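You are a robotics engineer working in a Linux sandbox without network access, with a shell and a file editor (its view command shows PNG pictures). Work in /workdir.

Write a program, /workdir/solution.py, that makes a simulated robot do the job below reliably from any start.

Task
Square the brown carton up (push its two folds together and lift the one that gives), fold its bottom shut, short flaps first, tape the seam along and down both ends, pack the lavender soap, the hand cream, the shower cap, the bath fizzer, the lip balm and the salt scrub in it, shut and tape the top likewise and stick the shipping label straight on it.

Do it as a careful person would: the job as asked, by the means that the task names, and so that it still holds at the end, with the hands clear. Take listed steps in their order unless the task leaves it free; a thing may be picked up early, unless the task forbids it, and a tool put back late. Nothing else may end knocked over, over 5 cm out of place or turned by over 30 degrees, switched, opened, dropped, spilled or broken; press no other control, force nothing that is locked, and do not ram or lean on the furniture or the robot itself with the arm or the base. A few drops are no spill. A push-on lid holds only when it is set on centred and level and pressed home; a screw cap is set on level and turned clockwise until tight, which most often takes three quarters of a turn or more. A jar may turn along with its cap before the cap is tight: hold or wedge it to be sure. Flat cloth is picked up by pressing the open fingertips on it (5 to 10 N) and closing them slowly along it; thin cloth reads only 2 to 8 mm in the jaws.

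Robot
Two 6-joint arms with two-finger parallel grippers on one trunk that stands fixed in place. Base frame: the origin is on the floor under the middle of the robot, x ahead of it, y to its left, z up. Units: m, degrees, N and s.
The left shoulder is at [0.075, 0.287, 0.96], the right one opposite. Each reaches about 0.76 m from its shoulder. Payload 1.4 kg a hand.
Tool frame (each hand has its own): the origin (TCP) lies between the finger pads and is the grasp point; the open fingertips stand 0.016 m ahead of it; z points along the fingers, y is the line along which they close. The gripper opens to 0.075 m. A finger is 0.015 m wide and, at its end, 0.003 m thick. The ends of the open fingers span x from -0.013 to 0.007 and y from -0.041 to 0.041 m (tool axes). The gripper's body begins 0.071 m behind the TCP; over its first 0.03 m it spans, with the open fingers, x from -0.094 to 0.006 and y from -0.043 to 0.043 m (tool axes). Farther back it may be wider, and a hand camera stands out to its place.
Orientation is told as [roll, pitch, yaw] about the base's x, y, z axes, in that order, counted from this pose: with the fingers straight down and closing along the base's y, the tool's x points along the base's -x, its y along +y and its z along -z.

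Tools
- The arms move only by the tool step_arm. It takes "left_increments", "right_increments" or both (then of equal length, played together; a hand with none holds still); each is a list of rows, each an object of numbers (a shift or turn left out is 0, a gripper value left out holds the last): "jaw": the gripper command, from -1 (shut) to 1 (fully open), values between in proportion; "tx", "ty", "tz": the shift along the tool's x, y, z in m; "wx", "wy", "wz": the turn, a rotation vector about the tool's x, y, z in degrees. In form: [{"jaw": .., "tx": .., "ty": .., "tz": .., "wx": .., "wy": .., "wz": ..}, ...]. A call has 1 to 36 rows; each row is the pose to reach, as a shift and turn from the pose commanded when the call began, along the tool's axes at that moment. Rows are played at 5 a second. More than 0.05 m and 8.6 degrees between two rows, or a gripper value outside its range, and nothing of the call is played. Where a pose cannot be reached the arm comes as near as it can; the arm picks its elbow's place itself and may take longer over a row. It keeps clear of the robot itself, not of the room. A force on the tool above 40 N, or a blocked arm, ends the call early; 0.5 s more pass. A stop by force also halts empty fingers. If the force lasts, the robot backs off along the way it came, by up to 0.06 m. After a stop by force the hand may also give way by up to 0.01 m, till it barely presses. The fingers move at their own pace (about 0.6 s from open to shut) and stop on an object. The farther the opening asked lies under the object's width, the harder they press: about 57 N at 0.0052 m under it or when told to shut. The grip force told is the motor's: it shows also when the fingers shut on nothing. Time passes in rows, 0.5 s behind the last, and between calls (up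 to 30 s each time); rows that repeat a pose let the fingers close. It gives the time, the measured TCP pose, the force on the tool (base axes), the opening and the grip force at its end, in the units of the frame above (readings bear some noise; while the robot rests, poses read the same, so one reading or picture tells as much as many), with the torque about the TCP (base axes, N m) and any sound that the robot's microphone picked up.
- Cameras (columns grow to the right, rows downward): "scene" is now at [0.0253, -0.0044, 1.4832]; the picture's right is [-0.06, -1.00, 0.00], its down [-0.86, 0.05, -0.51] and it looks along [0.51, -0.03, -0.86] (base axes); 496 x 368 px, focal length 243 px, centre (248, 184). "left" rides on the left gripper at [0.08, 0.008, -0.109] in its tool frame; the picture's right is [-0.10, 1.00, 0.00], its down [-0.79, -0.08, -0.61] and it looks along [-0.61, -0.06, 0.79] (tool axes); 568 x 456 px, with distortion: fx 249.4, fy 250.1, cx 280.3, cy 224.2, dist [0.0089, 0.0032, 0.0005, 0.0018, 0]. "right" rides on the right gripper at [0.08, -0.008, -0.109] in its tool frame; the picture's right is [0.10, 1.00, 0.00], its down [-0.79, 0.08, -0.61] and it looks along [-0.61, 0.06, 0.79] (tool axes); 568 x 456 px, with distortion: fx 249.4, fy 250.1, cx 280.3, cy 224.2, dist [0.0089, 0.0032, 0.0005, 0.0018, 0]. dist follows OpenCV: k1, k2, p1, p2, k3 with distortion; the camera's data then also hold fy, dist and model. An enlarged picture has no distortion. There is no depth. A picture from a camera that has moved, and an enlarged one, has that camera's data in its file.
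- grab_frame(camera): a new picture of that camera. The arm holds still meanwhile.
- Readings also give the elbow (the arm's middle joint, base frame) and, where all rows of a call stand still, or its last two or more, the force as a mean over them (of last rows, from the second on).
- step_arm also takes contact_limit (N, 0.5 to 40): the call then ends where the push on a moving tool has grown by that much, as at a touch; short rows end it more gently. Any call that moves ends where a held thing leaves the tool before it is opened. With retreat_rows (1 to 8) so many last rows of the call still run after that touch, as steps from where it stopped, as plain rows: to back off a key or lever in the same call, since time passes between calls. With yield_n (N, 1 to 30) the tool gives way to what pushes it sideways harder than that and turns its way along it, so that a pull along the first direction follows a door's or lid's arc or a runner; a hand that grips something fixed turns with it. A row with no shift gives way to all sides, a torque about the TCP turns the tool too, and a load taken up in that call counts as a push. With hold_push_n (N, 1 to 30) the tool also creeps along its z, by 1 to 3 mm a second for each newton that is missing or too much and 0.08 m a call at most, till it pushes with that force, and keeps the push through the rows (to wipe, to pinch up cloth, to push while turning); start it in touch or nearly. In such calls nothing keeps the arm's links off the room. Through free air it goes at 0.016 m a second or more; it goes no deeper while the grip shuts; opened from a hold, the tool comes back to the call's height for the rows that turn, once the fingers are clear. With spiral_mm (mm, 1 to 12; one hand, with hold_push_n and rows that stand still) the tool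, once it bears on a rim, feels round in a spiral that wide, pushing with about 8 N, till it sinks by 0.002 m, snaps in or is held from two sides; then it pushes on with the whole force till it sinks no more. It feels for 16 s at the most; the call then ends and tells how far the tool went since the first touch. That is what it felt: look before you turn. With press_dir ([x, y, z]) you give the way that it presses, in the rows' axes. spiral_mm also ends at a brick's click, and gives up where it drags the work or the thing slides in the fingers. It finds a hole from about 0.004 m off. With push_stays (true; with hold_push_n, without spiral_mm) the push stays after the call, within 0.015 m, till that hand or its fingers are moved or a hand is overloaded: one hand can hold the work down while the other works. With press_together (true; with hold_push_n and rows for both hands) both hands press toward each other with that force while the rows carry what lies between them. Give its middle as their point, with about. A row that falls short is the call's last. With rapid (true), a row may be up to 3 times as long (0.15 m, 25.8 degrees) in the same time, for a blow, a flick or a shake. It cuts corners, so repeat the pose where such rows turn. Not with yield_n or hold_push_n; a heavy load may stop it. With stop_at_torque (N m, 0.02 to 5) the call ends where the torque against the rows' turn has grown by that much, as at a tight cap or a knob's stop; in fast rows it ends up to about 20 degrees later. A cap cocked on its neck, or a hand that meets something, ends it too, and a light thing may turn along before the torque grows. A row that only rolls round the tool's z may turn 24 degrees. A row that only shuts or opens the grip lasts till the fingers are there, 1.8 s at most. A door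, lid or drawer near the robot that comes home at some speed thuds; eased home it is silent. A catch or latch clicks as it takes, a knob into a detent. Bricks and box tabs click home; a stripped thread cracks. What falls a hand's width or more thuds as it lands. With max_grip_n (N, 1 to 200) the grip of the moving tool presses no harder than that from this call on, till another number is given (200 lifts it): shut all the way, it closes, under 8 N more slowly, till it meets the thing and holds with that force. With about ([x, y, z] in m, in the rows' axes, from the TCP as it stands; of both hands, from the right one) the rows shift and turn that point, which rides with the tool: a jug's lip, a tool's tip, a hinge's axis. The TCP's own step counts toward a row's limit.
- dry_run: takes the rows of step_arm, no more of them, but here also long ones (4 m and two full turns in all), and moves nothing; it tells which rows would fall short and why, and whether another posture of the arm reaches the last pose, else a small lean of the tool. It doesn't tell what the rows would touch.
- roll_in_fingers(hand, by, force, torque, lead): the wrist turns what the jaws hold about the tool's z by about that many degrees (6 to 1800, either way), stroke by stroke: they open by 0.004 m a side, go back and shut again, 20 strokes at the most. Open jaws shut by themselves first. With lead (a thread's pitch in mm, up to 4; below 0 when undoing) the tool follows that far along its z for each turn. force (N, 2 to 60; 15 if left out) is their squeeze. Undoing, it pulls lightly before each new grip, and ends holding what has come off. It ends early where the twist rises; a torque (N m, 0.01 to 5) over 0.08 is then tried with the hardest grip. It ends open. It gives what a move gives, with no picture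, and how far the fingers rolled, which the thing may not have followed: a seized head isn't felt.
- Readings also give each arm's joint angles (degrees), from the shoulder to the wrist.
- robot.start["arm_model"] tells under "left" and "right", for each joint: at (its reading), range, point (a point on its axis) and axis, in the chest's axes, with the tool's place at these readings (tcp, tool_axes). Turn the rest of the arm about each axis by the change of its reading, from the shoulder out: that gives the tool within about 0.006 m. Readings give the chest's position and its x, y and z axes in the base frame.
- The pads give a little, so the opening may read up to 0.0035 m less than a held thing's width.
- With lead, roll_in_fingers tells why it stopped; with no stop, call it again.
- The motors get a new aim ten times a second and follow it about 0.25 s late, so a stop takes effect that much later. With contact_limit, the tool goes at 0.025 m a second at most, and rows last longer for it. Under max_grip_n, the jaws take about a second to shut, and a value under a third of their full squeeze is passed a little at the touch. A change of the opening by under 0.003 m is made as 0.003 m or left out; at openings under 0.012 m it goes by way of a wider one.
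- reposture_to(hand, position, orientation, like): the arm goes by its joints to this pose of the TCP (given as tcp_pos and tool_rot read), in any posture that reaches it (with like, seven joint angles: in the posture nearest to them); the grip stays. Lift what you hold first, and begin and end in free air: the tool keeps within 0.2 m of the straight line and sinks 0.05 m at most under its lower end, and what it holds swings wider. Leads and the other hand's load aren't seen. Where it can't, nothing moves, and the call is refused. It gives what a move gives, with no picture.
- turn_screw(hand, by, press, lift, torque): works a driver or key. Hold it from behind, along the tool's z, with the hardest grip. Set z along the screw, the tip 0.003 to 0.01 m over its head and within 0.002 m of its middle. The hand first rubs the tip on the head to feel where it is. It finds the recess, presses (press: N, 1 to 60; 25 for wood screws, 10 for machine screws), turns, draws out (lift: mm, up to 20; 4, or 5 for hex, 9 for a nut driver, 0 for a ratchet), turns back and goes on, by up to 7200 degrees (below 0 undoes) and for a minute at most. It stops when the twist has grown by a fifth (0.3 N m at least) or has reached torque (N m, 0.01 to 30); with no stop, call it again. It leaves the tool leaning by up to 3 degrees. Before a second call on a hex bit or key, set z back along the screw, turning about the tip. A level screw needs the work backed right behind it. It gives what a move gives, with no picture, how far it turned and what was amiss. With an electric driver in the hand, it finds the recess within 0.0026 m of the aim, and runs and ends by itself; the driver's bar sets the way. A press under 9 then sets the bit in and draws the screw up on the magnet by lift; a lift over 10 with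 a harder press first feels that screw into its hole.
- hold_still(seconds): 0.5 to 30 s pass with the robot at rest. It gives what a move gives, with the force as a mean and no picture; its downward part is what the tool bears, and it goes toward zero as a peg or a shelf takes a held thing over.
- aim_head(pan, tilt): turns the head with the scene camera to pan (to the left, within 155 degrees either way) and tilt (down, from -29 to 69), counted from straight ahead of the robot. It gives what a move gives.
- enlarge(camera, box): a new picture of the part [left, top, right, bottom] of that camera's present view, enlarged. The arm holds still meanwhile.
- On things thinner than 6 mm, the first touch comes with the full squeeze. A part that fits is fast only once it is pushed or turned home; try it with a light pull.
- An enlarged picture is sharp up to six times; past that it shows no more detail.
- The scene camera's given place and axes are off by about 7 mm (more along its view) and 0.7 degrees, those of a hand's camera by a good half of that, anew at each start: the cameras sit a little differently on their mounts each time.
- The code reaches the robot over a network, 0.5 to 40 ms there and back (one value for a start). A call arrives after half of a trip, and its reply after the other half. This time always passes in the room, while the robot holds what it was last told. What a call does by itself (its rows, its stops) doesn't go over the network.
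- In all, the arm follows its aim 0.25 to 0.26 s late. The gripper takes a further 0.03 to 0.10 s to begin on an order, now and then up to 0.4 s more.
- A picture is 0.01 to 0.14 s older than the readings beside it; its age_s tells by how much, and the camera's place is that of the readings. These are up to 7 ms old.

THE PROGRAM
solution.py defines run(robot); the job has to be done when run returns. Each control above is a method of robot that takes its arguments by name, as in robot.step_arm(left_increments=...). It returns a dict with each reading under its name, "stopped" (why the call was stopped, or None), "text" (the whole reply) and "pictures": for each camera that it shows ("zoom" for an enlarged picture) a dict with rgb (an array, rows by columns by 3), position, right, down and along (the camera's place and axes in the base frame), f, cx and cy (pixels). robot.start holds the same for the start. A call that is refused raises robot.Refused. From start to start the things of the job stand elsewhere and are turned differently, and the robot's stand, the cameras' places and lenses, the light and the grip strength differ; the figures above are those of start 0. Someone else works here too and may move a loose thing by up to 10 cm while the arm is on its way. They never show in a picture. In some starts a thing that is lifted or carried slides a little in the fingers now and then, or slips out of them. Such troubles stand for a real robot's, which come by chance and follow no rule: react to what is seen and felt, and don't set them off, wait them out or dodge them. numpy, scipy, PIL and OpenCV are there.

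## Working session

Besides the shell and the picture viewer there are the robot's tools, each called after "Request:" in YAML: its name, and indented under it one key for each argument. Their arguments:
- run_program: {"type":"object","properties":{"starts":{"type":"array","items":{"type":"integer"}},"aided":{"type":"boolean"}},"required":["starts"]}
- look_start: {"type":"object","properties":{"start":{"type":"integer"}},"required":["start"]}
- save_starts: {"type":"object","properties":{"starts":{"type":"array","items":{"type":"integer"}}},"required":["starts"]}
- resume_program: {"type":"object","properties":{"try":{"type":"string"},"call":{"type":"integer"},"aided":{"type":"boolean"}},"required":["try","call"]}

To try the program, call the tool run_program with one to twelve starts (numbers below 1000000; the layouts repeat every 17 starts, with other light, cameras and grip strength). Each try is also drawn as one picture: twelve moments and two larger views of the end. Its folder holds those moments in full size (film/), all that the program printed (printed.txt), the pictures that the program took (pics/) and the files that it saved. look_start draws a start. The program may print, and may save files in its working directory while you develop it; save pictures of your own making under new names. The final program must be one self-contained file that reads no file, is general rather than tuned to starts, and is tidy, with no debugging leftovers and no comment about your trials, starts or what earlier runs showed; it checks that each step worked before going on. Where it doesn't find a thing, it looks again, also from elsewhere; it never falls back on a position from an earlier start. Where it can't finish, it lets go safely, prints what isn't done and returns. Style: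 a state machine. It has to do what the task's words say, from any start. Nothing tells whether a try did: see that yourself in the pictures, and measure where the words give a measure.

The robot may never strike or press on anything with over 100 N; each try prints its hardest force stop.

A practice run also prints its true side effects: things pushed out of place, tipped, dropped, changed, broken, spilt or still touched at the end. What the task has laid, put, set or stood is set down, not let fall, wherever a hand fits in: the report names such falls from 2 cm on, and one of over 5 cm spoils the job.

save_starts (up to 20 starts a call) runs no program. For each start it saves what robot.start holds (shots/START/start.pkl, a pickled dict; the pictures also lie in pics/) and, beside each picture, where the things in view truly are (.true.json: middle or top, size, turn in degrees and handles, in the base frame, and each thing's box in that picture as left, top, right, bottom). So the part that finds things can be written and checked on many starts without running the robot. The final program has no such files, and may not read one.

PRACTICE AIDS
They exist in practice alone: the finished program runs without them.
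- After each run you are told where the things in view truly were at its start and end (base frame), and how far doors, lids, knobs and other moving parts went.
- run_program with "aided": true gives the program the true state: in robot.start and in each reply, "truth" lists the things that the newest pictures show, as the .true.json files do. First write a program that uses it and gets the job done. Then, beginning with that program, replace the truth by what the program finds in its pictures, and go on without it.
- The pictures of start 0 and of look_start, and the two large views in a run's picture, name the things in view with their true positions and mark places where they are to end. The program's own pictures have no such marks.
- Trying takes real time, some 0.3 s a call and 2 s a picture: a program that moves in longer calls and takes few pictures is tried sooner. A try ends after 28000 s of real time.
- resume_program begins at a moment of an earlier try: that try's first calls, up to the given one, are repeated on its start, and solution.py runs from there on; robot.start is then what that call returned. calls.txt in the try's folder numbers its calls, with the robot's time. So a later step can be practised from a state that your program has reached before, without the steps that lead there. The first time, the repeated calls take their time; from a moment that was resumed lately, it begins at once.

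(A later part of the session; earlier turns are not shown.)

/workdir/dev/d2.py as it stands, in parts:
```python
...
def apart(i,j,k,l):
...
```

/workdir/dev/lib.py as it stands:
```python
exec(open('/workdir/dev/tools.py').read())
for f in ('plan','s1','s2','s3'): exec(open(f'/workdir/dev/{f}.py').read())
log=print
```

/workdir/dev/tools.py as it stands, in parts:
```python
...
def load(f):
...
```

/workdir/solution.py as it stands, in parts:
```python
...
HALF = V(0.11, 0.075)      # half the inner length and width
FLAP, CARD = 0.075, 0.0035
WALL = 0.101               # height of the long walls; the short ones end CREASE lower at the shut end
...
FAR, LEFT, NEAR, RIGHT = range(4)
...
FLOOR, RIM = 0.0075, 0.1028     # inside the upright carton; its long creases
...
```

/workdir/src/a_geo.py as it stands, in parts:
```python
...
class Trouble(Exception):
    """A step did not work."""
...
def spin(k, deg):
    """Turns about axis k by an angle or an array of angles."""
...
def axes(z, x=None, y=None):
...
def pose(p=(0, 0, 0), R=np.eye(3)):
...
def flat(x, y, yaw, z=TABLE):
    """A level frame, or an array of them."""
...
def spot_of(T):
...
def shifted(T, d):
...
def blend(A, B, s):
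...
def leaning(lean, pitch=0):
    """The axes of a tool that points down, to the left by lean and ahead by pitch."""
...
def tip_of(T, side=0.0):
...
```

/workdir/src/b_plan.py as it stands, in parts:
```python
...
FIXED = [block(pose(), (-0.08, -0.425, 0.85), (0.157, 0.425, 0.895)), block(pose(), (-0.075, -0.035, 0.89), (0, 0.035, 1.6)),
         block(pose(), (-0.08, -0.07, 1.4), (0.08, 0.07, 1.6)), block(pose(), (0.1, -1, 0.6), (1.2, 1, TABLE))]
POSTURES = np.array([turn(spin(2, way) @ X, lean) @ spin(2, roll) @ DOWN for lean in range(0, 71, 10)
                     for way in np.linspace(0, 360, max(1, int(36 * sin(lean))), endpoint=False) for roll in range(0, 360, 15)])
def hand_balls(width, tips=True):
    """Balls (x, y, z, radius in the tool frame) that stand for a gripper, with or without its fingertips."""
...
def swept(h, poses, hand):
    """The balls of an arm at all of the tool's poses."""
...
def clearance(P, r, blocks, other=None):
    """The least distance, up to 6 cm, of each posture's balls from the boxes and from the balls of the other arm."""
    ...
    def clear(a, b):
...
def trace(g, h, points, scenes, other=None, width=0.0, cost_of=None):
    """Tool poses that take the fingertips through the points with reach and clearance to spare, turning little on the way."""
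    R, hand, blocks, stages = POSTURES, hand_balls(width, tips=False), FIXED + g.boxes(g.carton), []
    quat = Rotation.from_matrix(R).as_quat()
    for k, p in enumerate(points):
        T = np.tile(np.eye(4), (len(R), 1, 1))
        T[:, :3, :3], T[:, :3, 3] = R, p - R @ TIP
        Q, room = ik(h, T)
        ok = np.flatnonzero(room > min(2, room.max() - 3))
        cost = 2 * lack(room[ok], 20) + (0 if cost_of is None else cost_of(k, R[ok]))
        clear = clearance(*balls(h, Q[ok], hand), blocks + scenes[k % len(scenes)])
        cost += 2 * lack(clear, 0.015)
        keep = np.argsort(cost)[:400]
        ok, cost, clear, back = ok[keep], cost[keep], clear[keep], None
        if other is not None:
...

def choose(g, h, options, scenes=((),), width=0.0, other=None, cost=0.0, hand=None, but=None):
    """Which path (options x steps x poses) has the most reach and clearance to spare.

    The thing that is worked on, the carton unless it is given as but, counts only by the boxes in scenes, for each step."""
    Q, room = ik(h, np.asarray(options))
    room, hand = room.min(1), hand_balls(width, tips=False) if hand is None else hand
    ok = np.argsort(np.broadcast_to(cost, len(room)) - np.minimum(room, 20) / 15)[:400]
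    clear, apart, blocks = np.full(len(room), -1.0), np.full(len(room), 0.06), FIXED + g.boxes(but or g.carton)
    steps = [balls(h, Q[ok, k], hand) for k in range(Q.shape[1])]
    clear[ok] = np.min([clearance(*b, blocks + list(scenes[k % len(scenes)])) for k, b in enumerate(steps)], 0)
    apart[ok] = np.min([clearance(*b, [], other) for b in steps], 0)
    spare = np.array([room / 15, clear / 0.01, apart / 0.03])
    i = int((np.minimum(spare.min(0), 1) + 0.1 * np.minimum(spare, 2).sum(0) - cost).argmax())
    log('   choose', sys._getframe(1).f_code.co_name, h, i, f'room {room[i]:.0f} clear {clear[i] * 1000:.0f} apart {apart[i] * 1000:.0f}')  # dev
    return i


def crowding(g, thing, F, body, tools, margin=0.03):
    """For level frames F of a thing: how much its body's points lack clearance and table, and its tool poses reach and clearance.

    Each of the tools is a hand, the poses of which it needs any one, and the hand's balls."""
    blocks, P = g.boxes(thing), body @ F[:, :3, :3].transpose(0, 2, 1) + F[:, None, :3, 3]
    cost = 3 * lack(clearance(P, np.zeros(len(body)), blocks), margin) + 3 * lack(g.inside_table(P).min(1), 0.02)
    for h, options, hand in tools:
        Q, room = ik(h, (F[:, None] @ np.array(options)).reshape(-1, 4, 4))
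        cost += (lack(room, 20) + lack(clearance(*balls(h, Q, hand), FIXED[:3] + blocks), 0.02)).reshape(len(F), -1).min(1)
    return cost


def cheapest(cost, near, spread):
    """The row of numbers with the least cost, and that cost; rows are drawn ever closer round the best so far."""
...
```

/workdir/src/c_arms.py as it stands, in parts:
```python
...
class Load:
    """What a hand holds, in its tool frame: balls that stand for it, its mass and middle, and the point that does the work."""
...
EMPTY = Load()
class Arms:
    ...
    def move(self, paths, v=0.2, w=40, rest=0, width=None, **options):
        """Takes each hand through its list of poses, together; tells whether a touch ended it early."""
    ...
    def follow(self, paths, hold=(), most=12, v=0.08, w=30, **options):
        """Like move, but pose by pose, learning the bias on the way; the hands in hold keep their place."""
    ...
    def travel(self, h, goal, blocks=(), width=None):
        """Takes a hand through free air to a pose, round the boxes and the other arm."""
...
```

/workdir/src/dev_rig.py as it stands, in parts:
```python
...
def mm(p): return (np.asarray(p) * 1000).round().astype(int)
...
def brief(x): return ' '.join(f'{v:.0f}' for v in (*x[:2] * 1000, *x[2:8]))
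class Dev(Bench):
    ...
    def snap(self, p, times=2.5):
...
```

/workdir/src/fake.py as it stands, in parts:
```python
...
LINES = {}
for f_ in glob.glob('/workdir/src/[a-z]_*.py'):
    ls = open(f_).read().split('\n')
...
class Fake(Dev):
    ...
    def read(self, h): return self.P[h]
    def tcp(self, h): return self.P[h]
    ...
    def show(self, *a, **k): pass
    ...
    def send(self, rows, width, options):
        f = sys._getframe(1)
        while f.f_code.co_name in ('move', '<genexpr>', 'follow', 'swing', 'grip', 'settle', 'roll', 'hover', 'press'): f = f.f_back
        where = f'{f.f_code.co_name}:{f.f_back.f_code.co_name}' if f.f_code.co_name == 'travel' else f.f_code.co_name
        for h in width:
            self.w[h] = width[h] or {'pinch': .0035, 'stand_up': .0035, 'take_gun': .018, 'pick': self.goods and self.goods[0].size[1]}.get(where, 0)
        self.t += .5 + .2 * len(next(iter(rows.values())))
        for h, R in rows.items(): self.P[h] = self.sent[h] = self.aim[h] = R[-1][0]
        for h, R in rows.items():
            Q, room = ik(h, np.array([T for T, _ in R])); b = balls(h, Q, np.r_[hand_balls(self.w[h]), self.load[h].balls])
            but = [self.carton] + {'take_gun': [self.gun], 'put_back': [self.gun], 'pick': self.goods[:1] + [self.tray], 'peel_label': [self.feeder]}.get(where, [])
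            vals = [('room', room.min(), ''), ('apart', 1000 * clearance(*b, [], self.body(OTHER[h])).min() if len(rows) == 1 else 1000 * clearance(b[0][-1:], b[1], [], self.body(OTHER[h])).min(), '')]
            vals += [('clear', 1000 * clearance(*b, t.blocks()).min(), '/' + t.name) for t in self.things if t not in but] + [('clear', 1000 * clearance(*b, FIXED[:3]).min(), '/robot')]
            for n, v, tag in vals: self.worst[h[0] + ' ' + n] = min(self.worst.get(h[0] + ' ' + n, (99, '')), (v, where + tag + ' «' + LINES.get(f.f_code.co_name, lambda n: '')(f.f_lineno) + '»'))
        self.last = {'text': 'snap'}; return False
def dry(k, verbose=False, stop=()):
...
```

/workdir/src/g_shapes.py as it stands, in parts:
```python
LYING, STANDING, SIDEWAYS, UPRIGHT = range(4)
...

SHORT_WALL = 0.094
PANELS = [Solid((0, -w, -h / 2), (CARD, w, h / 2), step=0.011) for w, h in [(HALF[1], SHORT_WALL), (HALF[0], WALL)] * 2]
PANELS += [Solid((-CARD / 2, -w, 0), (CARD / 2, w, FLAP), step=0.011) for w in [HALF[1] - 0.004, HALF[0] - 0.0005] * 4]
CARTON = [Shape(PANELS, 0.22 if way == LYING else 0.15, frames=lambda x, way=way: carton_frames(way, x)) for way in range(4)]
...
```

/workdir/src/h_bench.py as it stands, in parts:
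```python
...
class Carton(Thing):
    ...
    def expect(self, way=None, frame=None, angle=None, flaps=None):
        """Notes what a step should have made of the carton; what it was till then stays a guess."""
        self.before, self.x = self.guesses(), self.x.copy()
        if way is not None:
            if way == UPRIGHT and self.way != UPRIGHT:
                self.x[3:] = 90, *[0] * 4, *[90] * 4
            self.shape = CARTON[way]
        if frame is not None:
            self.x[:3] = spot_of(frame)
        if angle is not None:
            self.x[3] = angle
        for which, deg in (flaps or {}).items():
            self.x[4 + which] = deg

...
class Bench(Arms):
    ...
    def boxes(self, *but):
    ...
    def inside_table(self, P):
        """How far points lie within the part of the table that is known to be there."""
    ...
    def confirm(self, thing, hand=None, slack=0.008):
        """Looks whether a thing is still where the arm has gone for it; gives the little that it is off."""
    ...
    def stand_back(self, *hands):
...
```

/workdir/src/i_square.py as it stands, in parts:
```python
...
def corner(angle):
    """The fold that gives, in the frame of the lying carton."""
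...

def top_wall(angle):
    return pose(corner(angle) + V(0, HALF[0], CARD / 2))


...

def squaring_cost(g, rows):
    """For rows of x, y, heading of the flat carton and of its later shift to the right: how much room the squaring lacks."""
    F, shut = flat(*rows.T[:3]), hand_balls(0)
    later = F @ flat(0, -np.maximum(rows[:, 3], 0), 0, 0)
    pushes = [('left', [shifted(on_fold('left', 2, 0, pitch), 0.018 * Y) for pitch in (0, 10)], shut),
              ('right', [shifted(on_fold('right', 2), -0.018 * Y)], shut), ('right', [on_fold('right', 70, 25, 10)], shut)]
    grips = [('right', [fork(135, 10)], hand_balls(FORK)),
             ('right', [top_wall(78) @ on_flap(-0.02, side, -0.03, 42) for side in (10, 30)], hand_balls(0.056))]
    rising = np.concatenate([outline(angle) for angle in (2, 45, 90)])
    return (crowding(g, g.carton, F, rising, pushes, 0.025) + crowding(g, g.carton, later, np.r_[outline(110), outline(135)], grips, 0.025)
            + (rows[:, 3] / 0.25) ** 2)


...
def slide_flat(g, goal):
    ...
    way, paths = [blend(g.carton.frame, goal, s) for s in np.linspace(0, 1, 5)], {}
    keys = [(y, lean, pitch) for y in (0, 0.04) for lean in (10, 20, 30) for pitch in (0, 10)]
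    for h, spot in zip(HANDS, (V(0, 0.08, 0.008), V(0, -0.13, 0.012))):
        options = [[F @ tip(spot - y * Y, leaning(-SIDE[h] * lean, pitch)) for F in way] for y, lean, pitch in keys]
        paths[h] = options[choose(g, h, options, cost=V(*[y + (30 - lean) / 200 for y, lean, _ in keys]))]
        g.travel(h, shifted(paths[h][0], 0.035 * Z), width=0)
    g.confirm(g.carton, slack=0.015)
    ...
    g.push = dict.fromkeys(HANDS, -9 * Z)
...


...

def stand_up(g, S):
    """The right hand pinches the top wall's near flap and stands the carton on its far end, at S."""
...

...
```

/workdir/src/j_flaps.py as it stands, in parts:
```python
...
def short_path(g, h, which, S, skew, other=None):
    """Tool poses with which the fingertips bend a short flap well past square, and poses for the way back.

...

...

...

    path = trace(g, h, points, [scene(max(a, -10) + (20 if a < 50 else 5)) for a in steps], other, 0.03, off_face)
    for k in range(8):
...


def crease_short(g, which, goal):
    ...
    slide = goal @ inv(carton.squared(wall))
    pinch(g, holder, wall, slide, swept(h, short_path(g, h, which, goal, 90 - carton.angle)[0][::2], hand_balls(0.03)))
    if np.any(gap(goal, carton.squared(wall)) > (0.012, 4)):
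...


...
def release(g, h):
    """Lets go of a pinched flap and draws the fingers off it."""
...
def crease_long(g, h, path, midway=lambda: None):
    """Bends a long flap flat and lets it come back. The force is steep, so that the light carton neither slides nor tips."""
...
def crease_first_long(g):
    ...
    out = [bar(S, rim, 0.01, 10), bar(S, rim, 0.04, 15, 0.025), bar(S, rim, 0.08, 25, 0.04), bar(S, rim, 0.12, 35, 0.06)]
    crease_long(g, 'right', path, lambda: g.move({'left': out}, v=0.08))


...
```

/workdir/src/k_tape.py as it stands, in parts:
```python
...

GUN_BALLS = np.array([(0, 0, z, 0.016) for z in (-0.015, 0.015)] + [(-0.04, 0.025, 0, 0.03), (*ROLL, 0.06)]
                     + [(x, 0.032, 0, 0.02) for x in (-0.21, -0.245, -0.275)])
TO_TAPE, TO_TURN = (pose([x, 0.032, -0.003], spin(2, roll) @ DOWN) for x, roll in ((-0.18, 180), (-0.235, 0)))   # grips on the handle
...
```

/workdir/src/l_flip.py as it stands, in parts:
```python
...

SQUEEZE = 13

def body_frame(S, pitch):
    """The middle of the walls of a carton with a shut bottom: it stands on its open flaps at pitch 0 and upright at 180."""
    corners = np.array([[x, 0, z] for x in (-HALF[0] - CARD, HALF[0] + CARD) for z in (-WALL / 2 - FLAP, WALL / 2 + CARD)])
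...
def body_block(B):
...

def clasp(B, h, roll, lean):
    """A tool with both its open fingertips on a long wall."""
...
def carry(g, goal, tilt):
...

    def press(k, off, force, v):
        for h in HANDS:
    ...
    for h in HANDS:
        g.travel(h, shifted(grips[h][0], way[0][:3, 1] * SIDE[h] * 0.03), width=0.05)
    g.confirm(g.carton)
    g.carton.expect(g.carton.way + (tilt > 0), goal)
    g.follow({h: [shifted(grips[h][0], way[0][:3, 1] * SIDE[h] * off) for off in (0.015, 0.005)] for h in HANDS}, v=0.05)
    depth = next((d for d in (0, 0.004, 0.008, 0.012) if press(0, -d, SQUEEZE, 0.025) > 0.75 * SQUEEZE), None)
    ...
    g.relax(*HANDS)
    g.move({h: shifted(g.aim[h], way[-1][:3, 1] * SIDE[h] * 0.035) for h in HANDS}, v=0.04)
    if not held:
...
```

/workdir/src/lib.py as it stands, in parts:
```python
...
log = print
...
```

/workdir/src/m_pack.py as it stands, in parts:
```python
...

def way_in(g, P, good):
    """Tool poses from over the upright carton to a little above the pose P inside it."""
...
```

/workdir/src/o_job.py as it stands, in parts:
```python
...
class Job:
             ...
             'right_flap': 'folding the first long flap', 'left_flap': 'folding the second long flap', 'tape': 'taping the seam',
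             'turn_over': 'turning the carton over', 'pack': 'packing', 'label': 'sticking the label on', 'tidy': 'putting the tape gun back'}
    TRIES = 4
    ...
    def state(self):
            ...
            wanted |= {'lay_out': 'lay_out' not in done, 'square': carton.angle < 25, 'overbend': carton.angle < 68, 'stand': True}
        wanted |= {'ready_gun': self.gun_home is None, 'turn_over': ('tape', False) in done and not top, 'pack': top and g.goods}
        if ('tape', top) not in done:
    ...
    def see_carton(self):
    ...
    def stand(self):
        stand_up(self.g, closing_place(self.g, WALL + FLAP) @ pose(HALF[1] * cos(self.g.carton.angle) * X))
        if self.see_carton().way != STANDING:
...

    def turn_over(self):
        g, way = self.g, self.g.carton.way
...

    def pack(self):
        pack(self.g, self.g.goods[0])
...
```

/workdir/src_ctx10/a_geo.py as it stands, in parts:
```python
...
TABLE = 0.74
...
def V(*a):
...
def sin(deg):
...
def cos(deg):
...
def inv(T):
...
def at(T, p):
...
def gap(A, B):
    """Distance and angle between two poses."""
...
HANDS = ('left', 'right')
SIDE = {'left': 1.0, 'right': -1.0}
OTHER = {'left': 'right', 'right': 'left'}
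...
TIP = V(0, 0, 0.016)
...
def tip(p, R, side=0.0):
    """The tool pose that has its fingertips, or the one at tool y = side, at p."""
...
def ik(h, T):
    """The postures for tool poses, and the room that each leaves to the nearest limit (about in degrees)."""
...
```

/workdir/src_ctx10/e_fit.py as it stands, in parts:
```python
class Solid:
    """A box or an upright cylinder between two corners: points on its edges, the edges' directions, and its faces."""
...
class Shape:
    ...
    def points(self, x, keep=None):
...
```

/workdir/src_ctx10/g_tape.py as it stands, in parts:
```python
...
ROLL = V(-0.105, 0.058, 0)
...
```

```bash
cd /workdir/src; python3 - <<'E'
def sub(f,a,b,n=1):
    s=open(f).read(); assert a in s,(f,a); open(f,'w').write(s.replace(a,b) if n==0 else s.replace(a,b,n))
f='b_plan.py'
sub(f,'''def choose(g, h, options, scenes=((),), width=0.0, other=None, cost=0.0, hand=None, but=None):
    """Which path (options x steps x poses) has the most reach and clearance to spare.
''','''def merits(g, h, options, scenes=((),), width=0.0, other=None, cost=0.0, hand=None, but=None):
    """For paths (options x steps x poses): how much reach and clearance they have to spare, less their cost; from 1 on it is ample.
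''')
sub(f,'''    i = int((np.minimum(spare.min(0), 1) + 0.1 * np.minimum(spare, 2).sum(0) - cost).argmax())
    log('   choose', sys._getframe(1).f_code.co_name, h, i, f'room {room[i]:.0f} clear {clear[i] * 1000:.0f} apart {apart[i] * 1000:.0f}')  # dev
    return i
''','''    g.spared = room, clear, apart  # dev
    return np.minimum(spare.min(0), 1) + 0.1 * np.minimum(spare, 2).sum(0) - 0.3 - cost


def choose(g, h, options, *args, **more):
    i = int(merits(g, h, options, *args, **more).argmax())
    log('   choose', sys._getframe(1).f_code.co_name, h, i, 'room %.0f clear %.0f apart %.0f' % tuple(v[i] * k for v, k in zip(g.spared, (1, 1000, 1000))))  # dev
    return i
''')
f='i_square.py'
s=open(f).read()
a=s.index('def stand_up')
s=s[:a]+'''def stand_up(g, h, way, S):
    """A hand pinches the near flap of the lying carton's top wall, and stands the carton on its far end, at S."""
    carton, blocks = g.carton, g.boxes(g.carton)
    start = flap_edge(carton.shape, carton.x, RIGHT if way == STANDING else 4 + NEAR)
    body = at(inv(start), carton.shape.points(carton.x[None])[0][0, ::9])
    goal = np.r_[spot_of(S), carton.x[3:] if way == STANDING else SHUT_BELOW]
    end = flap_edge(CARTON[way], goal, RIGHT if way == STANDING else FAR)

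    def lifted(E):
        P = at(E, body)
        ups = TABLE + np.arange(0.025, 0.11, 0.01) - P[:, 2].min()
        return shifted(E, Z * ups[np.argmax(np.minimum(clearance(P + ups[:, None, None] * Z, np.zeros(len(P)), blocks), 0.015))])

    ways = {slope: [lifted(blend(start @ pose(R=spin(1, slope)), end, s)) for s in np.linspace(0, 1, 7)] + [end] for slope in (26, 34, 42, 50, 57)}
    keys = [(spot, side, slope, flip) for spot in (-0.04, -0.02, 0, 0.02) for side in range(-10, 41, 10) for slope in ways for flip in (1, -1)]
    options = [[start @ on_flap(h, spot, side, flip, depth, slope) for depth in (-0.02, 0.022)] + [E @ on_flap(h, spot, side, flip) for E in ways[slope]]
               for spot, side, slope, flip in keys]
    cost = V(*[3 * abs(spot + 0.01) + abs(side - 10) / 150 + abs(slope - 38) / 60 for spot, side, slope, _ in keys])
    best = choose(g, h, options, width=0.066, other=g.body(OTHER[h]), cost=cost)
    path, slope = options[best], keys[best][2]
    log('   stand', keys[best])  # dev
    g.travel(h, path[0], width=0.056 + 0.015 * (slope > 42))
    g.confirm(carton)
    g.follow({h: path[:2]})
    for width, up in ((0.04, 0.006), (0.025, 0.017), (0, 0.037)):
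        g.move({h: shifted(path[1], up * slope / 42 * Z)}, v=0.03, rest=2, width={h: width})
    g.show('pinched', [h]); g.snap(start[:3, 3], 2)  # dev
    if not 0.0015 < g.width(h) < 0.007:
        raise Trouble('the flap is not between the fingers')
    g.load[h] = Load(mass=0.09)
    carton.expect(way, S)
    g.move({h: path[2:-1]}, v=0.11, w=35)
    g.follow({h: shifted(path[-1], 0.012 * Z)}, v=0.05)
    g.move({h: path[-1]}, v=0.04, rest=1)
    g.show('stood', [h]); g.snap(end[:3, 3], 2)  # dev
    g.load[h] = EMPTY
    release(g, h)


'''
a=s.index('def top_wall'); b=s.index('def squaring_cost')
s=s[:a]+'''def flap_edge(shape, x, flap):
    """A frame in the middle of a flap's free edge, with x into the flap and z out of its outer face."""
    return shape.frames(x[None])[0, 4 + flap] @ pose(FLAP * Z, np.column_stack([-Z, Y, X]))


def on_flap(h, spot, side, flip, depth=0.022, slope=0):
    """A tool round a flap's edge, in the edge's frame: at a spot along it, turned inward by side, and sloping down."""
    return pose([0, -SIDE[h] * spot, 0.008 * slope / 42], spin(1, slope)) @ tip(depth * X, spin(2, -SIDE[h] * side) @ axes(X, x=flip * Y))


'''+s[b:]
open(f,'w').write(s)
sub(f,"[top_wall(78) @ on_flap(-0.02, side, -0.03, 42) for side in (10, 30)]","[pose(corner(78) + V(-WALL / 2 - FLAP, HALF[0], 0)) @ on_flap('right', -0.02, side, -1, -0.02, 48) for side in (10, 30)]")
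sub(f,'''    keys = [(y, lean, pitch) for y in (0, 0.04) for lean in (10, 20, 30) for pitch in (0, 10)]
    for h, spot in zip(HANDS, (V(0, 0.08, 0.008), V(0, -0.13, 0.012))):
        options = [[F @ tip(spot - y * Y, leaning(-SIDE[h] * lean, pitch)) for F in way] for y, lean, pitch in keys]
        paths[h] = options[choose(g, h, options, cost=V(*[y + (30 - lean) / 200 for y, lean, _ in keys]))]
''','''    keys = [(y, about_z, lean) for y in (0, 0.05) for about_z in (-20, 0, 20, 40, 60) for lean in (10, 20, 30, 40)]
    for h, spot in zip(HANDS, (V(0, 0.08, 0.008), V(0, -0.15, 0.012))):
        options = [[F @ tip(spot - y * Y, spin(2, SIDE[h] * about_z) @ leaning(-SIDE[h] * lean, 8)) for F in way] for y, about_z, lean in keys]
        options = [[shifted(P[0], 0.035 * Z)] + P for P in options]
        above, *paths[h] = options[choose(g, h, options, cost=V(*[y + abs(about_z) / 400 + abs(25 - lean) / 150 for y, about_z, lean in keys]))]
''')
sub(f,"g.travel(h, shifted(paths[h][0], 0.035 * Z), width=0)","g.travel(h, above, width=0)")
sub('g_shapes.py',"SHORT_WALL = 0.094","SHORT_WALL = 0.094\nSHUT_BELOW = V(90, 0, 0, 0, 0, 90, 90, 90, 90)")
sub('h_bench.py',"self.x[3:] = 90, *[0] * 4, *[90] * 4","self.x[3:] = SHUT_BELOW")

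f='l_flip.py'
s=open(f).read()
a=s.index('def clasp'); b=s.index('    def press(')
s=s[:a]+'''def clasps(g, h, start, goal, tilt, steps):
    """The way of the carton's middle from start to goal, the merit of a hand's best grip for it, and that grip's tool poses.

    Both open fingertips are on a long wall. They grip only where they stand nearly square on it: the left ones do so
    for tipping, and the right ones are a pivot."""
    shares = np.linspace(0, 1, steps)
    way = np.array([shifted(body_frame(blend(start, goal, s), tilt * s), 0.012 * Z * (tilt > 0)) for s in shares])
    leans = (-12, 12) if tilt and h == 'left' else (-30, -22, -12, 12, 22, 35, 50)
    roll, a, b = np.array([(roll, a, b) for roll in range(0, 360, 10) for a in leans for b in leans if a * b > 0]).T[..., None]
    R = spin(1, roll) @ axes(-SIDE[h] * Y, x=Z) @ spin(1, a + (b - a) * shares)
    T = np.tile(np.eye(4), R.shape[:2] + (1, 1))
    T[..., :3, :3], T[..., :3, 3] = R, V(0 if tilt else -0.045, SIDE[h] * (HALF[1] + CARD), -0.005) - R @ TIP - 0.007 * np.sign(a)[..., None] * R[..., 0]
    T = way @ np.concatenate([T, T[:, [0, -1]] + np.outer(np.r_[SIDE[h] * OFF * Y, 0], (0, 0, 0, 1))], 1)[:, :steps] if False else way @ T
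    ends = T[:, [0, -1]].copy()
    ends[..., :3, 3] += SIDE[h] * OFF * way[[0, -1], :3, 1]
    cost = np.abs(np.diff(ik(h, T)[0], axis=1)).max((1, 2)) * steps / 1000 + np.abs(T[:, 0, 2, 1]) * (tilt == 0) / 2
    merit = merits(g, h, np.concatenate([T, ends], 1), [[body_block(B)] for B in (*way, way[0], way[-1])], 0.05, cost=cost)
    log('   clasp', h, brief(spot_of(goal)), tilt, merit.max().round(2), *[round(v[merit.argmax()] * k) for v, k in zip(g.spared, (1, 1000))]) if steps > 3 else 0  # dev
    return way, merit.max(), T[merit.argmax()]


def tipping_place(g):
    """Where the hands can best tip the carton onto its end wall."""
    rows = np.array([(x, y, yaw) for x in (0.36, 0.39, 0.42, 0.45) for y in (-0.02, 0.015, 0.05, 0.085, 0.12) for yaw in (2, 11)])
    body = Solid((-0.13, -0.08, 0), (0.115, 0.08, 0.075), step=0.025).points
    costs = crowding(g, g.carton, flat(*rows.T), body, []) + (((rows - (0.41, 0.02, 11)) / (0.15, 0.25, 40)) ** 2).sum(1)
    return max(((min(clasps(g, h, flat(*rows[k]), flat(*rows[k]), 90, 3)[1] for h in HANDS) - costs[k], k, flat(*rows[k])) for k in np.argsort(costs)[:12]))[2]


def carry(g, goal, tilt):
    """Both hands take the standing carton by its long walls, and slide it to the goal or tip it onto its far end wall there."""
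    grips = {}
    for h in HANDS:
        way, _, grips[h] = clasps(g, h, g.carton.frame, goal, tilt, 10 if tilt else 4)
        if tilt:
            grips[h] = [shifted(grips[h][0], -0.012 * Z), *grips[h], shifted(grips[h][-1], -0.012 * Z)]
    way = [way[0], *way, way[-1]] if tilt else way

'''+s[b:]
s=s.replace("    T = way @ np.concatenate([T, T[:, [0, -1]] + np.outer(np.r_[SIDE[h] * OFF * Y, 0], (0, 0, 0, 1))], 1)[:, :steps] if False else way @ T\n","    T = way @ T\n")
s=s.replace("SQUEEZE = 13","SQUEEZE, OFF = 13, 0.022     # with what force the hands hold it, and from how far they close in").replace("SIDE[h] * 0.03)","SIDE[h] * OFF)").replace("SIDE[h] * 0.035)","SIDE[h] * OFF)").replace("(0.015, 0.005)","(0.013, 0.005)")
s=s.replace("it stands on its open flaps at pitch 0 and upright at 180","it stands on its open flaps at pitch 0 and on its end wall at 90")
open(f,'w').write(s)

f='m_pack.py'
sub(f,"def way_in(",'''def packing_place(g):
    """Where the right hand can best reach into the upright carton."""
    near, O = V(0.37, 0, 30), pose()
    body = Solid((-0.115, -0.08, 0), (0.115, 0.08, 0.075), step=0.025).points
    tools = [('right', [tip([0.02, -0.028, z], leaning(-10, pitch))], hand_balls(0)) for z, pitch in ((0.06, 5), (0.06, 5), (0.15, 12))]
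    tools += [('left', [tip([0.11, 0.02, RIM + FLAP + 0.02], leaning(-30))], hand_balls(0))]

    def cost(rows):
        return crowding(g, g.carton, flat(*rows.T), body, tools, 0.025, 0.03) + (((rows - near) / (0.2, 0.2, 50)) ** 2).sum(1)

    return flat(*cheapest(cost, near, (0.035, 0.035, 10))[0])


def way_in(''')
f='b_plan.py'
sub(f,"tools, margin=0.03):","tools, margin=0.03, overhang=0):")
sub(f,"g.inside_table(P).min(1), 0.02)","g.inside_table(P).min(1) + overhang, 0.02)")
f='o_job.py'
sub(f,"stand_up(self.g, closing","stand_up(self.g, 'right', STANDING, closing")
s=open(f).read()
a=s.index('    def turn_over'); b=s.index('    def pack(')
s=s[:a]+'''    def tip_over(self):
        g = self.g
        goal = tipping_place(g)
        for tilt in (0, 90):
            if tilt or np.any(gap(g.carton.frame, goal) > (0.02, 6)):
                carry(g, goal, tilt)
                self.see_carton()
        if g.carton.way == STANDING:
            raise Trouble('the carton has not tipped over')

    def set_upright(self):
        stand_up(self.g, 'left', UPRIGHT, packing_place(self.g))
        if self.see_carton().way != UPRIGHT:
            raise Trouble('the carton does not stand')

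'''+s[b:]
s=s.replace("'turn_over': 'turning the carton over',","'tip_over': 'tipping the carton over', 'set_upright': 'setting it upright',\n            ")
s=s.replace("'turn_over': ('tape', False) in done and not top, 'pack'","'tip_over': ('tape', False) in done and carton.way == STANDING,\n                   'set_upright': carton.way == SIDEWAYS, 'pack'")
open(f,'w').write(s)
sub('fake.py',"for f_ in glob.glob('/workdir/src/[a-z]_*.py'):","for f_ in sorted(glob.glob('/workdir/src/[a-z]_*.py'))[::-1]:")
E
cat > /tmp/close.py <<'E'
exec(open('/workdir/src/fake.py').read().split("if __name__")[0])
old=Fake.send
def send(self,rows,width,options):
    r=old(self,rows,width,options)
    (A,a),(B,b)=self.body('left'),self.body('right'); d=np.linalg.norm(A[:,None]-B,axis=2)-a[:,None]-b; i,j=np.unravel_index(d.argmin(),d.shape)
    if d.min()<.012: print(self.state,list(rows),mm(d.min()),'L',mm(at(inv(self.tcp('left')),A[i])),mm(a[i]),'R',mm(at(inv(self.tcp('right')),B[j])),mm(b[j]),'tips',mm(at(inv(self.carton.frame),at(self.tcp('left'),self.load['left'].point))),mm(at(inv(self.carton.frame),tip_of(self.tcp('right')))))
    return r
Fake.send=send
dry(11,False,['pack'])
E
export OMP_NUM_THREADS=1 OPENBLAS_NUM_THREADS=1; python3 /tmp/close.py
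```

```text
Trouble with standing it on end: the flap is not between the fingers
--- 11 robot 78s cpu 1s | square 383 115 15 | overbend 387 100 15 | TROUBLE stand the flap is not between the fingers
```

```bash
cd /workdir/src; sed -i "s/in ('move', '<genexpr>'/in ('send', 'move', '<genexpr>'/" fake.py; export OMP_NUM_THREADS=1 OPENBLAS_NUM_THREADS=1; python3 /tmp/close.py
```

```text
near_flap ['left', 'right'] 7 L [  88    0 -120] 20 R [-64  30 -45] 10 tips [ 80  77 226] [-75  36 213]
right_flap ['right'] -6 L [-41   7 -30] 8 R [  88    0 -120] 20 tips [ 58  60 296] [ 86  43 175]
tape ['left'] 1 L [ 77 -28  -3] 60 R [-84  33 -81] 11 tips [-10   0 191] [ 10 -58 184]
tape ['left'] -6 L [ 77 -28  -3] 60 R [-88  12 -60] 12 tips [ 20   0 191] [ 10 -58 184]
--- 11 robot 401s cpu 9s | square 383 115 15 | overbend 387 100 15 | near_flap 389 22 32 | pack^ 364 -6 30
    near_flap: l apart 7@crease_short «follow({h: path[a:b]}, hold=[holder])», r apart 7@crease_short «follow({h: path[a:b]}, hold=[holder])»
    right_flap: r apart -6@crease_long «move({h: T}, v=0.05)», l apart 15@<lambda> «»
    tape: l apart -6@tape «n.roll([(x, top, a) for x, a in ((-0.04,»
```

```bash
cd /workdir; grep -h -E "trace|check|would meet|choose" runs/042_start11/log.txt runs/061_start11/log.txt | cut -c1-170 | head -24; grep -l "would meet" runs/0[3-6]*/log.txt; grep -h "would meet" runs/0[3-6]*/log.txt | cut -c1-330 | head -5
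```

```text
   trace left 15.6 20/25 21/15 22/16 23/18 6/21 8/20 10/19 13/17 20/16 26/15 19/15 16/14 24/13 25/5
   check  left room [18. 21. 22. 24.  6.  6.  5.  2.] clear [124 128 129 131 108 108 105  97] apart [14 19 17 26 21 21 20  7]
   choose left 31 room 7 clear 18 apart 17
   choose right 3 room 17 clear 133 apart 41
   trace right 3.1 40/35 42/28 44/23 45/19 46/18 46/16 47/13 48/12 48/18 61/17 51/19 54/14 41/16 44/12
   check  right room [40. 42. 43. 45. 46. 43. 46. 50.] clear [62 66 67 68 68 67 66 65] apart [60 52 45 38 30 37 28 17]
   choose left 2 room 15 clear 141 apart 35
   trace right 0.0 24/44 25/36 26/38 27/39 28/40 29/37 30/32 32/37 34/22 37/18 38/13
   check  left room [21. 21. 20. 20.] clear [ 6  7 -1 29] apart [ 70  76 121 157]
   choose right 50 room 34 clear 18 apart 462
   trace left 15.1 17/16 18/9 19/12 20/14 22/13 23/12 25/23 28/24 25/13 18/19 24/10 9/14 17/12 20/5
   check  left room [15. 16. 17. 20. 22. 22. 20. 16.] clear [108 110 111 115 117 117 114 109] apart [10  8  9 15 13 12 17  9]
   choose left 31 room 19 clear 18 apart 33
   choose right 5 room 35 clear 134 apart 34
   trace right 3.5 38/28 40/20 42/21 44/25 45/25 44/19 45/19 47/17 50/19 50/15 59/16 48/15 51/12 54/8
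   check  right room [38. 40. 42. 44. 46. 42. 45. 49.] clear [30 36 41 45 48 37 39 40] apart [46 41 36 31 25 28 22 13]
   choose left 6 room 19 clear 127 apart 56
   choose right 60 room 11 clear 17 apart 23
   choose left 360 room 28 clear 22 apart 310
   choose right 28 room 36 clear 21 apart 16
   trace left 0.0 45/33 47/32 48/30 50/27 51/24 51/21 51/15
runs/031_start11/log.txt
runs/038_start11/log.txt
runs/039_start11/log.txt
runs/064_start11/log.txt
runs/065_start11/log.txt
   call 89 | left hand out of reach, approached as far as the arm can: row 5 (row 5: the arm would meet the other arm; short by 0.008 m and 6.0 degrees)
   call 100 | left hand out of reach, approached as far as the arm can: row 5 (row 5: the arm would meet the other arm; short by 0.002 m and 7.0 degrees) / the right forearm leant on something, up to 5 N
   call 103 | left hand out of reach, approached as far as the arm can: row 1 (row 1: the arm would meet the other arm; short by 0.002 m and 4.0 degrees)
   call 111 | left hand out of reach, approached as far as the arm can: row 9 (row 9: the arm would meet the other arm; short by 0.003 m and 4.0 degrees)
   call 118 | right hand out of reach, approached as far as the arm can: row 1 (row 1: the arm would meet the other arm; short by 0.013 m and 0.0 degrees)
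```

```bash
cd /workdir/src; python3 - <<'E'
def sub(f,a,b,n=1):
    s=open(f).read(); assert a in s,(f,a); open(f,'w').write(s.replace(a,b) if n==0 else s.replace(a,b,n))
sub('k_tape.py',"""+ [(-0.04, 0.025, 0, 0.03), (*ROLL, 0.06)]
                     + [(x, 0.032, 0, 0.02) for x in (-0.21, -0.245, -0.275)])""","""+ [(-0.04, 0.025, 0, 0.03)] + [(x, 0.032, 0, 0.02) for x in (-0.21, -0.245, -0.275)]
                     + [(*ROLL + 0.027 * V(cos(a), sin(a), 0), 0.032) for a in range(0, 360, 60)])""")
sub('j_flaps.py',"""    crease_long(g, 'right', path, lambda: g.move({'left': out}, v=0.08))
""","""    crease_long(g, 'right', path, lambda: (g.move({'left': out}, v=0.08), g.stand_back('left')))
""")
E
export OMP_NUM_THREADS=1 OPENBLAS_NUM_THREADS=1; python3 fake.py 11 v label | grep -A7 -E "== (far|near|tip|set)" | cut -c1-150 | grep -v release
```

```text
== far_flap 404 29 32 77 0 0 0 0
   trace left 3.8 18/21 19/9 20/11 21/14 22/16 23/19 25/21 15/16 18/16 24/15 30/13 30/10 32/14 32/12
   choose pinch right 40 room 59 clear 60 apart 34
   pinch (np.float64(-0.06), 40, 90)
   trace left 3.1 18/22 20/9 20/11 21/14 22/16 24/19 18/21 20/21 23/13 29/17 26/22 31/14 32/14 33/12
   check  left room [17. 18. 18. 21. 23. 23. 18. 17.] apart [58 44 39 42 44 47 31 31]
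== near_flap 389 22 32 88 67 0 0 0
   trace right 2.5 41/37 43/29 45/24 46/20 47/19 48/17 49/14 50/11 49/8 47/18 45/13 53/10 59/9 46/9
   choose pinch left 5 room 24 clear 60 apart -4
   pinch (np.float64(-0.08), -30, -90)
   trace right 4.8 32/35 34/31 36/25 37/20 38/17 37/16 38/14 38/10 35/15 45/12 55/12 56/14 59/9 46/9
   check  right room [32. 34. 35. 36. 37. 35. 38. 41.] apart [60 54 47 39 32 29 20  7]
== right_flap 391 23 32 88 67 0 67 0
--
== tip_over 391 23 32 88 90 90 90 90
   clasp left 390 -20 11 0 0.71 14 10
   clasp right 390 -20 11 0 0.92 18 13
   clasp left 390 -20 11 90 0.63 10 15
   clasp right 390 -20 11 90 0.67 12 13
== set_upright 390 -20 11 88 90 90 90 90
   choose stand_up left 92 room 22 clear 43 apart 60
   stand (-0.02, 20, 34, 1)
== pack^ 364 -6 30 90 0 0 0 0
   choose pick right 16 room 53 clear 24 apart 60
lavender soap (0.0, 0, 10)
   choose way_in right 10 room 24 clear 4 apart 60
--
== far_flap^ 364 -6 30 90 0 0 0 0
   trace left 3.7 24/16 25/9 26/12 27/14 29/16 30/19 32/22 20/17 23/16 29/15 35/13 34/11 35/14 35/12
   choose pinch right 40 room 51 clear 60 apart 35
   pinch (np.float64(-0.06), 40, 90)
   trace left 3.0 24/16 25/9 26/12 27/14 22/15 23/18 24/22 26/21 28/13 35/17 30/22 34/14 35/14 35/12
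   check  left room [22. 23. 24. 27. 21. 23. 24. 23.] apart [50 44 39 42 27 30 32 32]
== near_flap^ 407 15 33 90 67 0 0 0
   trace right 2.6 38/20 40/24 42/23 44/21 45/20 47/18 47/19 48/17 49/12 48/14 60/16 48/8 32/11 35/11
   choose pinch left 9 room 24 clear 60 apart 24
   pinch (np.float64(-0.08), -10, -90)
   trace right 2.4 38/20 40/24 42/23 44/21 45/20 45/19 47/19 48/17 49/15 48/18 60/16 48/15 50/12 53/9
   check  right room [38. 40. 42. 44. 46. 43. 46. 51.] apart [57 48 40 33 25 34 27 19]
== right_flap^ 407 15 33 90 67 0 67 0
```

```bash
cd /workdir/src; python3 - <<'E'
def sub(f,a,b,n=1):
    s=open(f).read(); assert a in s,(f,a); open(f,'w').write(s.replace(a,b) if n==0 else s.replace(a,b,n))
f='b_plan.py'
sub(f,"    R, hand, blocks, stages = POSTURES, hand_balls(width, tips=False), FIXED","    R, blocks, stages = POSTURES, FIXED")
sub(f,"        T = np.tile(np.eye(4), (len(R), 1, 1))\n","        T, hand = np.tile(np.eye(4), (len(R), 1, 1)), hand_balls(np.broadcast_to(width, len(points))[k], tips=False)\n")
sub('j_flaps.py',"other, 0.03, off_face)","other, 0.04 * (V(*steps) < 50), off_face)")
sub('j_flaps.py',"""swept(h, short_path(g, h, which, goal, 90 - carton.angle)[0][::2], hand_balls(0.03)))""","""swept(h, short_path(g, h, which, goal, 90 - carton.angle)[0][1::2], hand_balls(0.02)))""")
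E
cat > all.sh <<'E'
#!/bin/bash
cd /workdir/src; export OMP_NUM_THREADS=1 OPENBLAS_NUM_THREADS=1
(timeout 570 python3 fake.py ${1:-0,1,2,3,4,5,6,7} $3 > /tmp/a.txt 2>&1 &  timeout 570 python3 fake.py ${2:-8,9,10,11,12,13,14,15,16} $3 > /tmp/b.txt 2>&1; wait); cat /tmp/a.txt /tmp/b.txt | grep -v -E 'job is done|^Trouble' | sed -e 's/«[^»]*»//g' -e 's/ robot [0-9]*s cpu [0-9]*s//' | cut -c1-200
E
chmod +x all.sh; ./all.sh
```

```text
--- 0 | square 416 177 -0 | overbend 415 102 -0 | near_flap 428 14 34 | pack^ 399 -44 31 | near_flap^ 429 12 34
    near_flap: l apart 9@crease_short , r apart 9@crease_short 
    right_flap: l apart -0@<lambda> 
    tape: l apart 9@travel:take_gun 
    right_flap^: l apart 2@<lambda> 
    tape^: l room 1@travel:tape , l apart 15@tape 
--- 1 | square 458 125 -7 | overbend 451 65 -7 | near_flap 400 20 32 | pack^ 371 -12 30 | near_flap^ 407 15 33
    near_flap: l apart 9@crease_short , r apart 9@crease_short 
    right_flap: l apart 15@<lambda> 
    tape: l apart 9@travel:take_gun 
    right_flap^: l apart 15@<lambda> 
    tape^: l apart 11@travel:take_gun , r apart 14@step_aside 
--- 2 | square 391 225 -11 | overbend 376 151 -11 | near_flap 380 56 33 | pack^ 332 21 30 | near_flap^ 403 66 34
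    overbend: l room 2@overbend 
    right_flap: l apart 15@<lambda> 
    tape: l apart 12@travel:take_gun 
    right_flap^: l apart 15@<lambda> 
    tape^: l apart 7@travel:take_gun , r apart 14@step_aside 
--- 3 | square 342 214 3 | overbend 345 139 3 | near_flap 374 79 33 | pack^ 317 38 17 | near_flap^ 406 84 37
    near_flap: l apart 9@crease_short , r apart 9@crease_short 
    right_flap: l apart 15@<lambda> 
    tape: l apart 11@travel:take_gun 
    pack^: r clear 3@pack/robot 
    tape^: l apart 7@travel:take_gun 
--- 4 | square 338 81 2 | overbend 341 -39 2 | near_flap 389 22 32 | pack^ 364 -6 30 | near_flap^ 408 -5 31
    stand: r clear 4@stand_up/robot 
    near_flap: l apart 5@crease_short , r apart 5@crease_short 
    right_flap: l apart 15@<lambda> 
    tape: l apart 15@tape 
    right_flap^: l apart 11@<lambda> 
    tape^: l apart 11@tape , r apart 14@step_aside 
--- 5 | square 450 137 -8 | overbend 437 48 -8 | near_flap 428 13 34 | pack^ 398 -31 25 | near_flap^ 429 11 34
    near_flap: l apart 9@crease_short , r apart 9@crease_short 
    right_flap: l apart -0@<lambda> 
    tape: l apart 11@travel:take_gun 
    right_flap^: l apart 2@<lambda> 
    tape^: l apart 5@travel:take_gun 
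--- 6 | square 422 97 -2 | overbend 421 82 -2 | near_flap 426 9 34 | pack^ 398 -42 32 | near_flap^ 427 7 34
    near_flap: l apart 9@crease_short , r apart 9@crease_short 
    right_flap: l apart -0@<lambda> 
    tape: l apart 10@travel:take_gun 
    tape^: l apart 6@travel:take_gun 
--- 7 | square 417 171 -1 | overbend 417 96 -1 | near_flap 428 13 34 | pack^ 399 -26 38 | near_flap^ 429 11 34
    square: l clear 4@push_folds/tape gun 
    near_flap: l apart 9@crease_short , r apart 9@crease_short 
    right_flap: l apart -0@<lambda> 
    tape: l apart 11@travel:take_gun 
    right_flap^: l apart 2@<lambda> 
    tape^: l apart 13@travel:take_gun 
--- 8 | square 402 104 10 | overbend 405 90 10 | near_flap 389 22 32 | pack^ 364 -6 30 | near_flap^ 407 15 33
    near_flap: l apart 5@crease_short , r apart 5@crease_short 
    right_flap: l apart 15@<lambda> 
    tape: l apart 7@travel:take_gun 
    right_flap^: l apart 15@<lambda> 
    tape^: l apart 11@tape , r apart 14@step_aside 
--- 9 | square 346 165 1 | overbend 346 165 1 | near_flap 389 22 32 | pack^ 338 16 26 | near_flap^ 407 15 33
    near_flap: l apart 5@crease_short , r apart 5@crease_short 
    right_flap: l apart 15@<lambda> 
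    tape: l apart 7@travel:take_gun 
    right_flap^: l apart 15@<lambda> 
    tape^: l apart 11@tape , r apart 14@step_aside 
--- 10 | square 379 126 7 | overbend 381 111 7 | near_flap 389 22 32 | pack^ 363 -6 31 | near_flap^ 407 15 33
    near_flap: l apart 5@crease_short , r apart 5@crease_short 
    right_flap: l apart 15@<lambda> 
    tape: l apart 9@travel:take_gun 
    right_flap^: l apart 15@<lambda> 
    tape^: l apart 11@travel:take_gun , r apart 14@step_aside 
--- 11 | square 383 115 15 | overbend 387 100 15 | near_flap 389 22 32 | pack^ 364 -6 30 | near_flap^ 407 15 33
    near_flap: l apart 5@crease_short , r apart 5@crease_short 
    right_flap: l apart 15@<lambda> 
    tape: l apart 7@travel:take_gun 
    right_flap^: l apart 15@<lambda> 
    tape^: l apart 11@travel:take_gun , r apart 14@step_aside 
--- 12 | square 417 207 -6 | overbend 407 117 -6 | near_flap 395 62 33 | pack^ 356 13 12 | near_flap^ 407 70 36
    near_flap: l apart 9@crease_short , r apart 9@crease_short 
    right_flap: l apart 4@<lambda> 
    tape: l apart 11@travel:take_gun 
    right_flap^: l apart 4@<lambda> 
    tape^: l apart 13@travel:take_gun 
--- 13 | square 375 200 -2 | overbend 372 140 -2 | near_flap 385 52 33 | pack^ 326 28 23 | near_flap^ 407 52 35
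    near_flap: l apart 9@crease_short , r apart 9@crease_short 
    right_flap: l apart 15@<lambda> 
    tape: l apart 12@travel:take_gun 
    right_flap^: l apart 15@<lambda> 
    tape^: l apart 11@tape , r apart 14@step_aside 
--- 14 | square 417 213 -7 | overbend 407 123 -7 | near_flap 402 37 33 | pack^ 372 4 37 | near_flap^ 407 38 34
    near_flap: l apart 9@crease_short , r apart 9@crease_short 
    tape: l apart 12@travel:take_gun 
    right_flap^: l apart 15@<lambda> 
    tape^: l apart 11@travel:take_gun , r apart 14@step_aside 
--- 15 | square 334 265 1 | overbend 338 115 1 | near_flap 376 121 37 | pack^ 371 -19 32 | near_flap^ 407 15 33
    square: l clear -7@push_folds/tape gun 
    stand: r clear 2@stand_up/robot 
    right_flap: l apart 4@<lambda> 
    pack^: r clear -6@pack/tray 
    pack^: r clear -16@pick/robot 
    pack^: r clear -41@pick/robot 
    right_flap^: l apart 15@<lambda> 
    tape^: l apart 9@travel:take_gun , r apart 14@step_aside 
--- 16 | square 426 134 0 | overbend 426 89 0 | near_flap 428 14 34 | pack^ 399 -44 31 | near_flap^ 429 12 34
    near_flap: l apart 9@crease_short , r apart 9@crease_short 
    right_flap: l apart -0@<lambda> 
    tape: l apart 12@travel:take_gun 
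    right_flap^: l apart 2@<lambda> 
    tape^: l apart 12@travel:take_gun 
```

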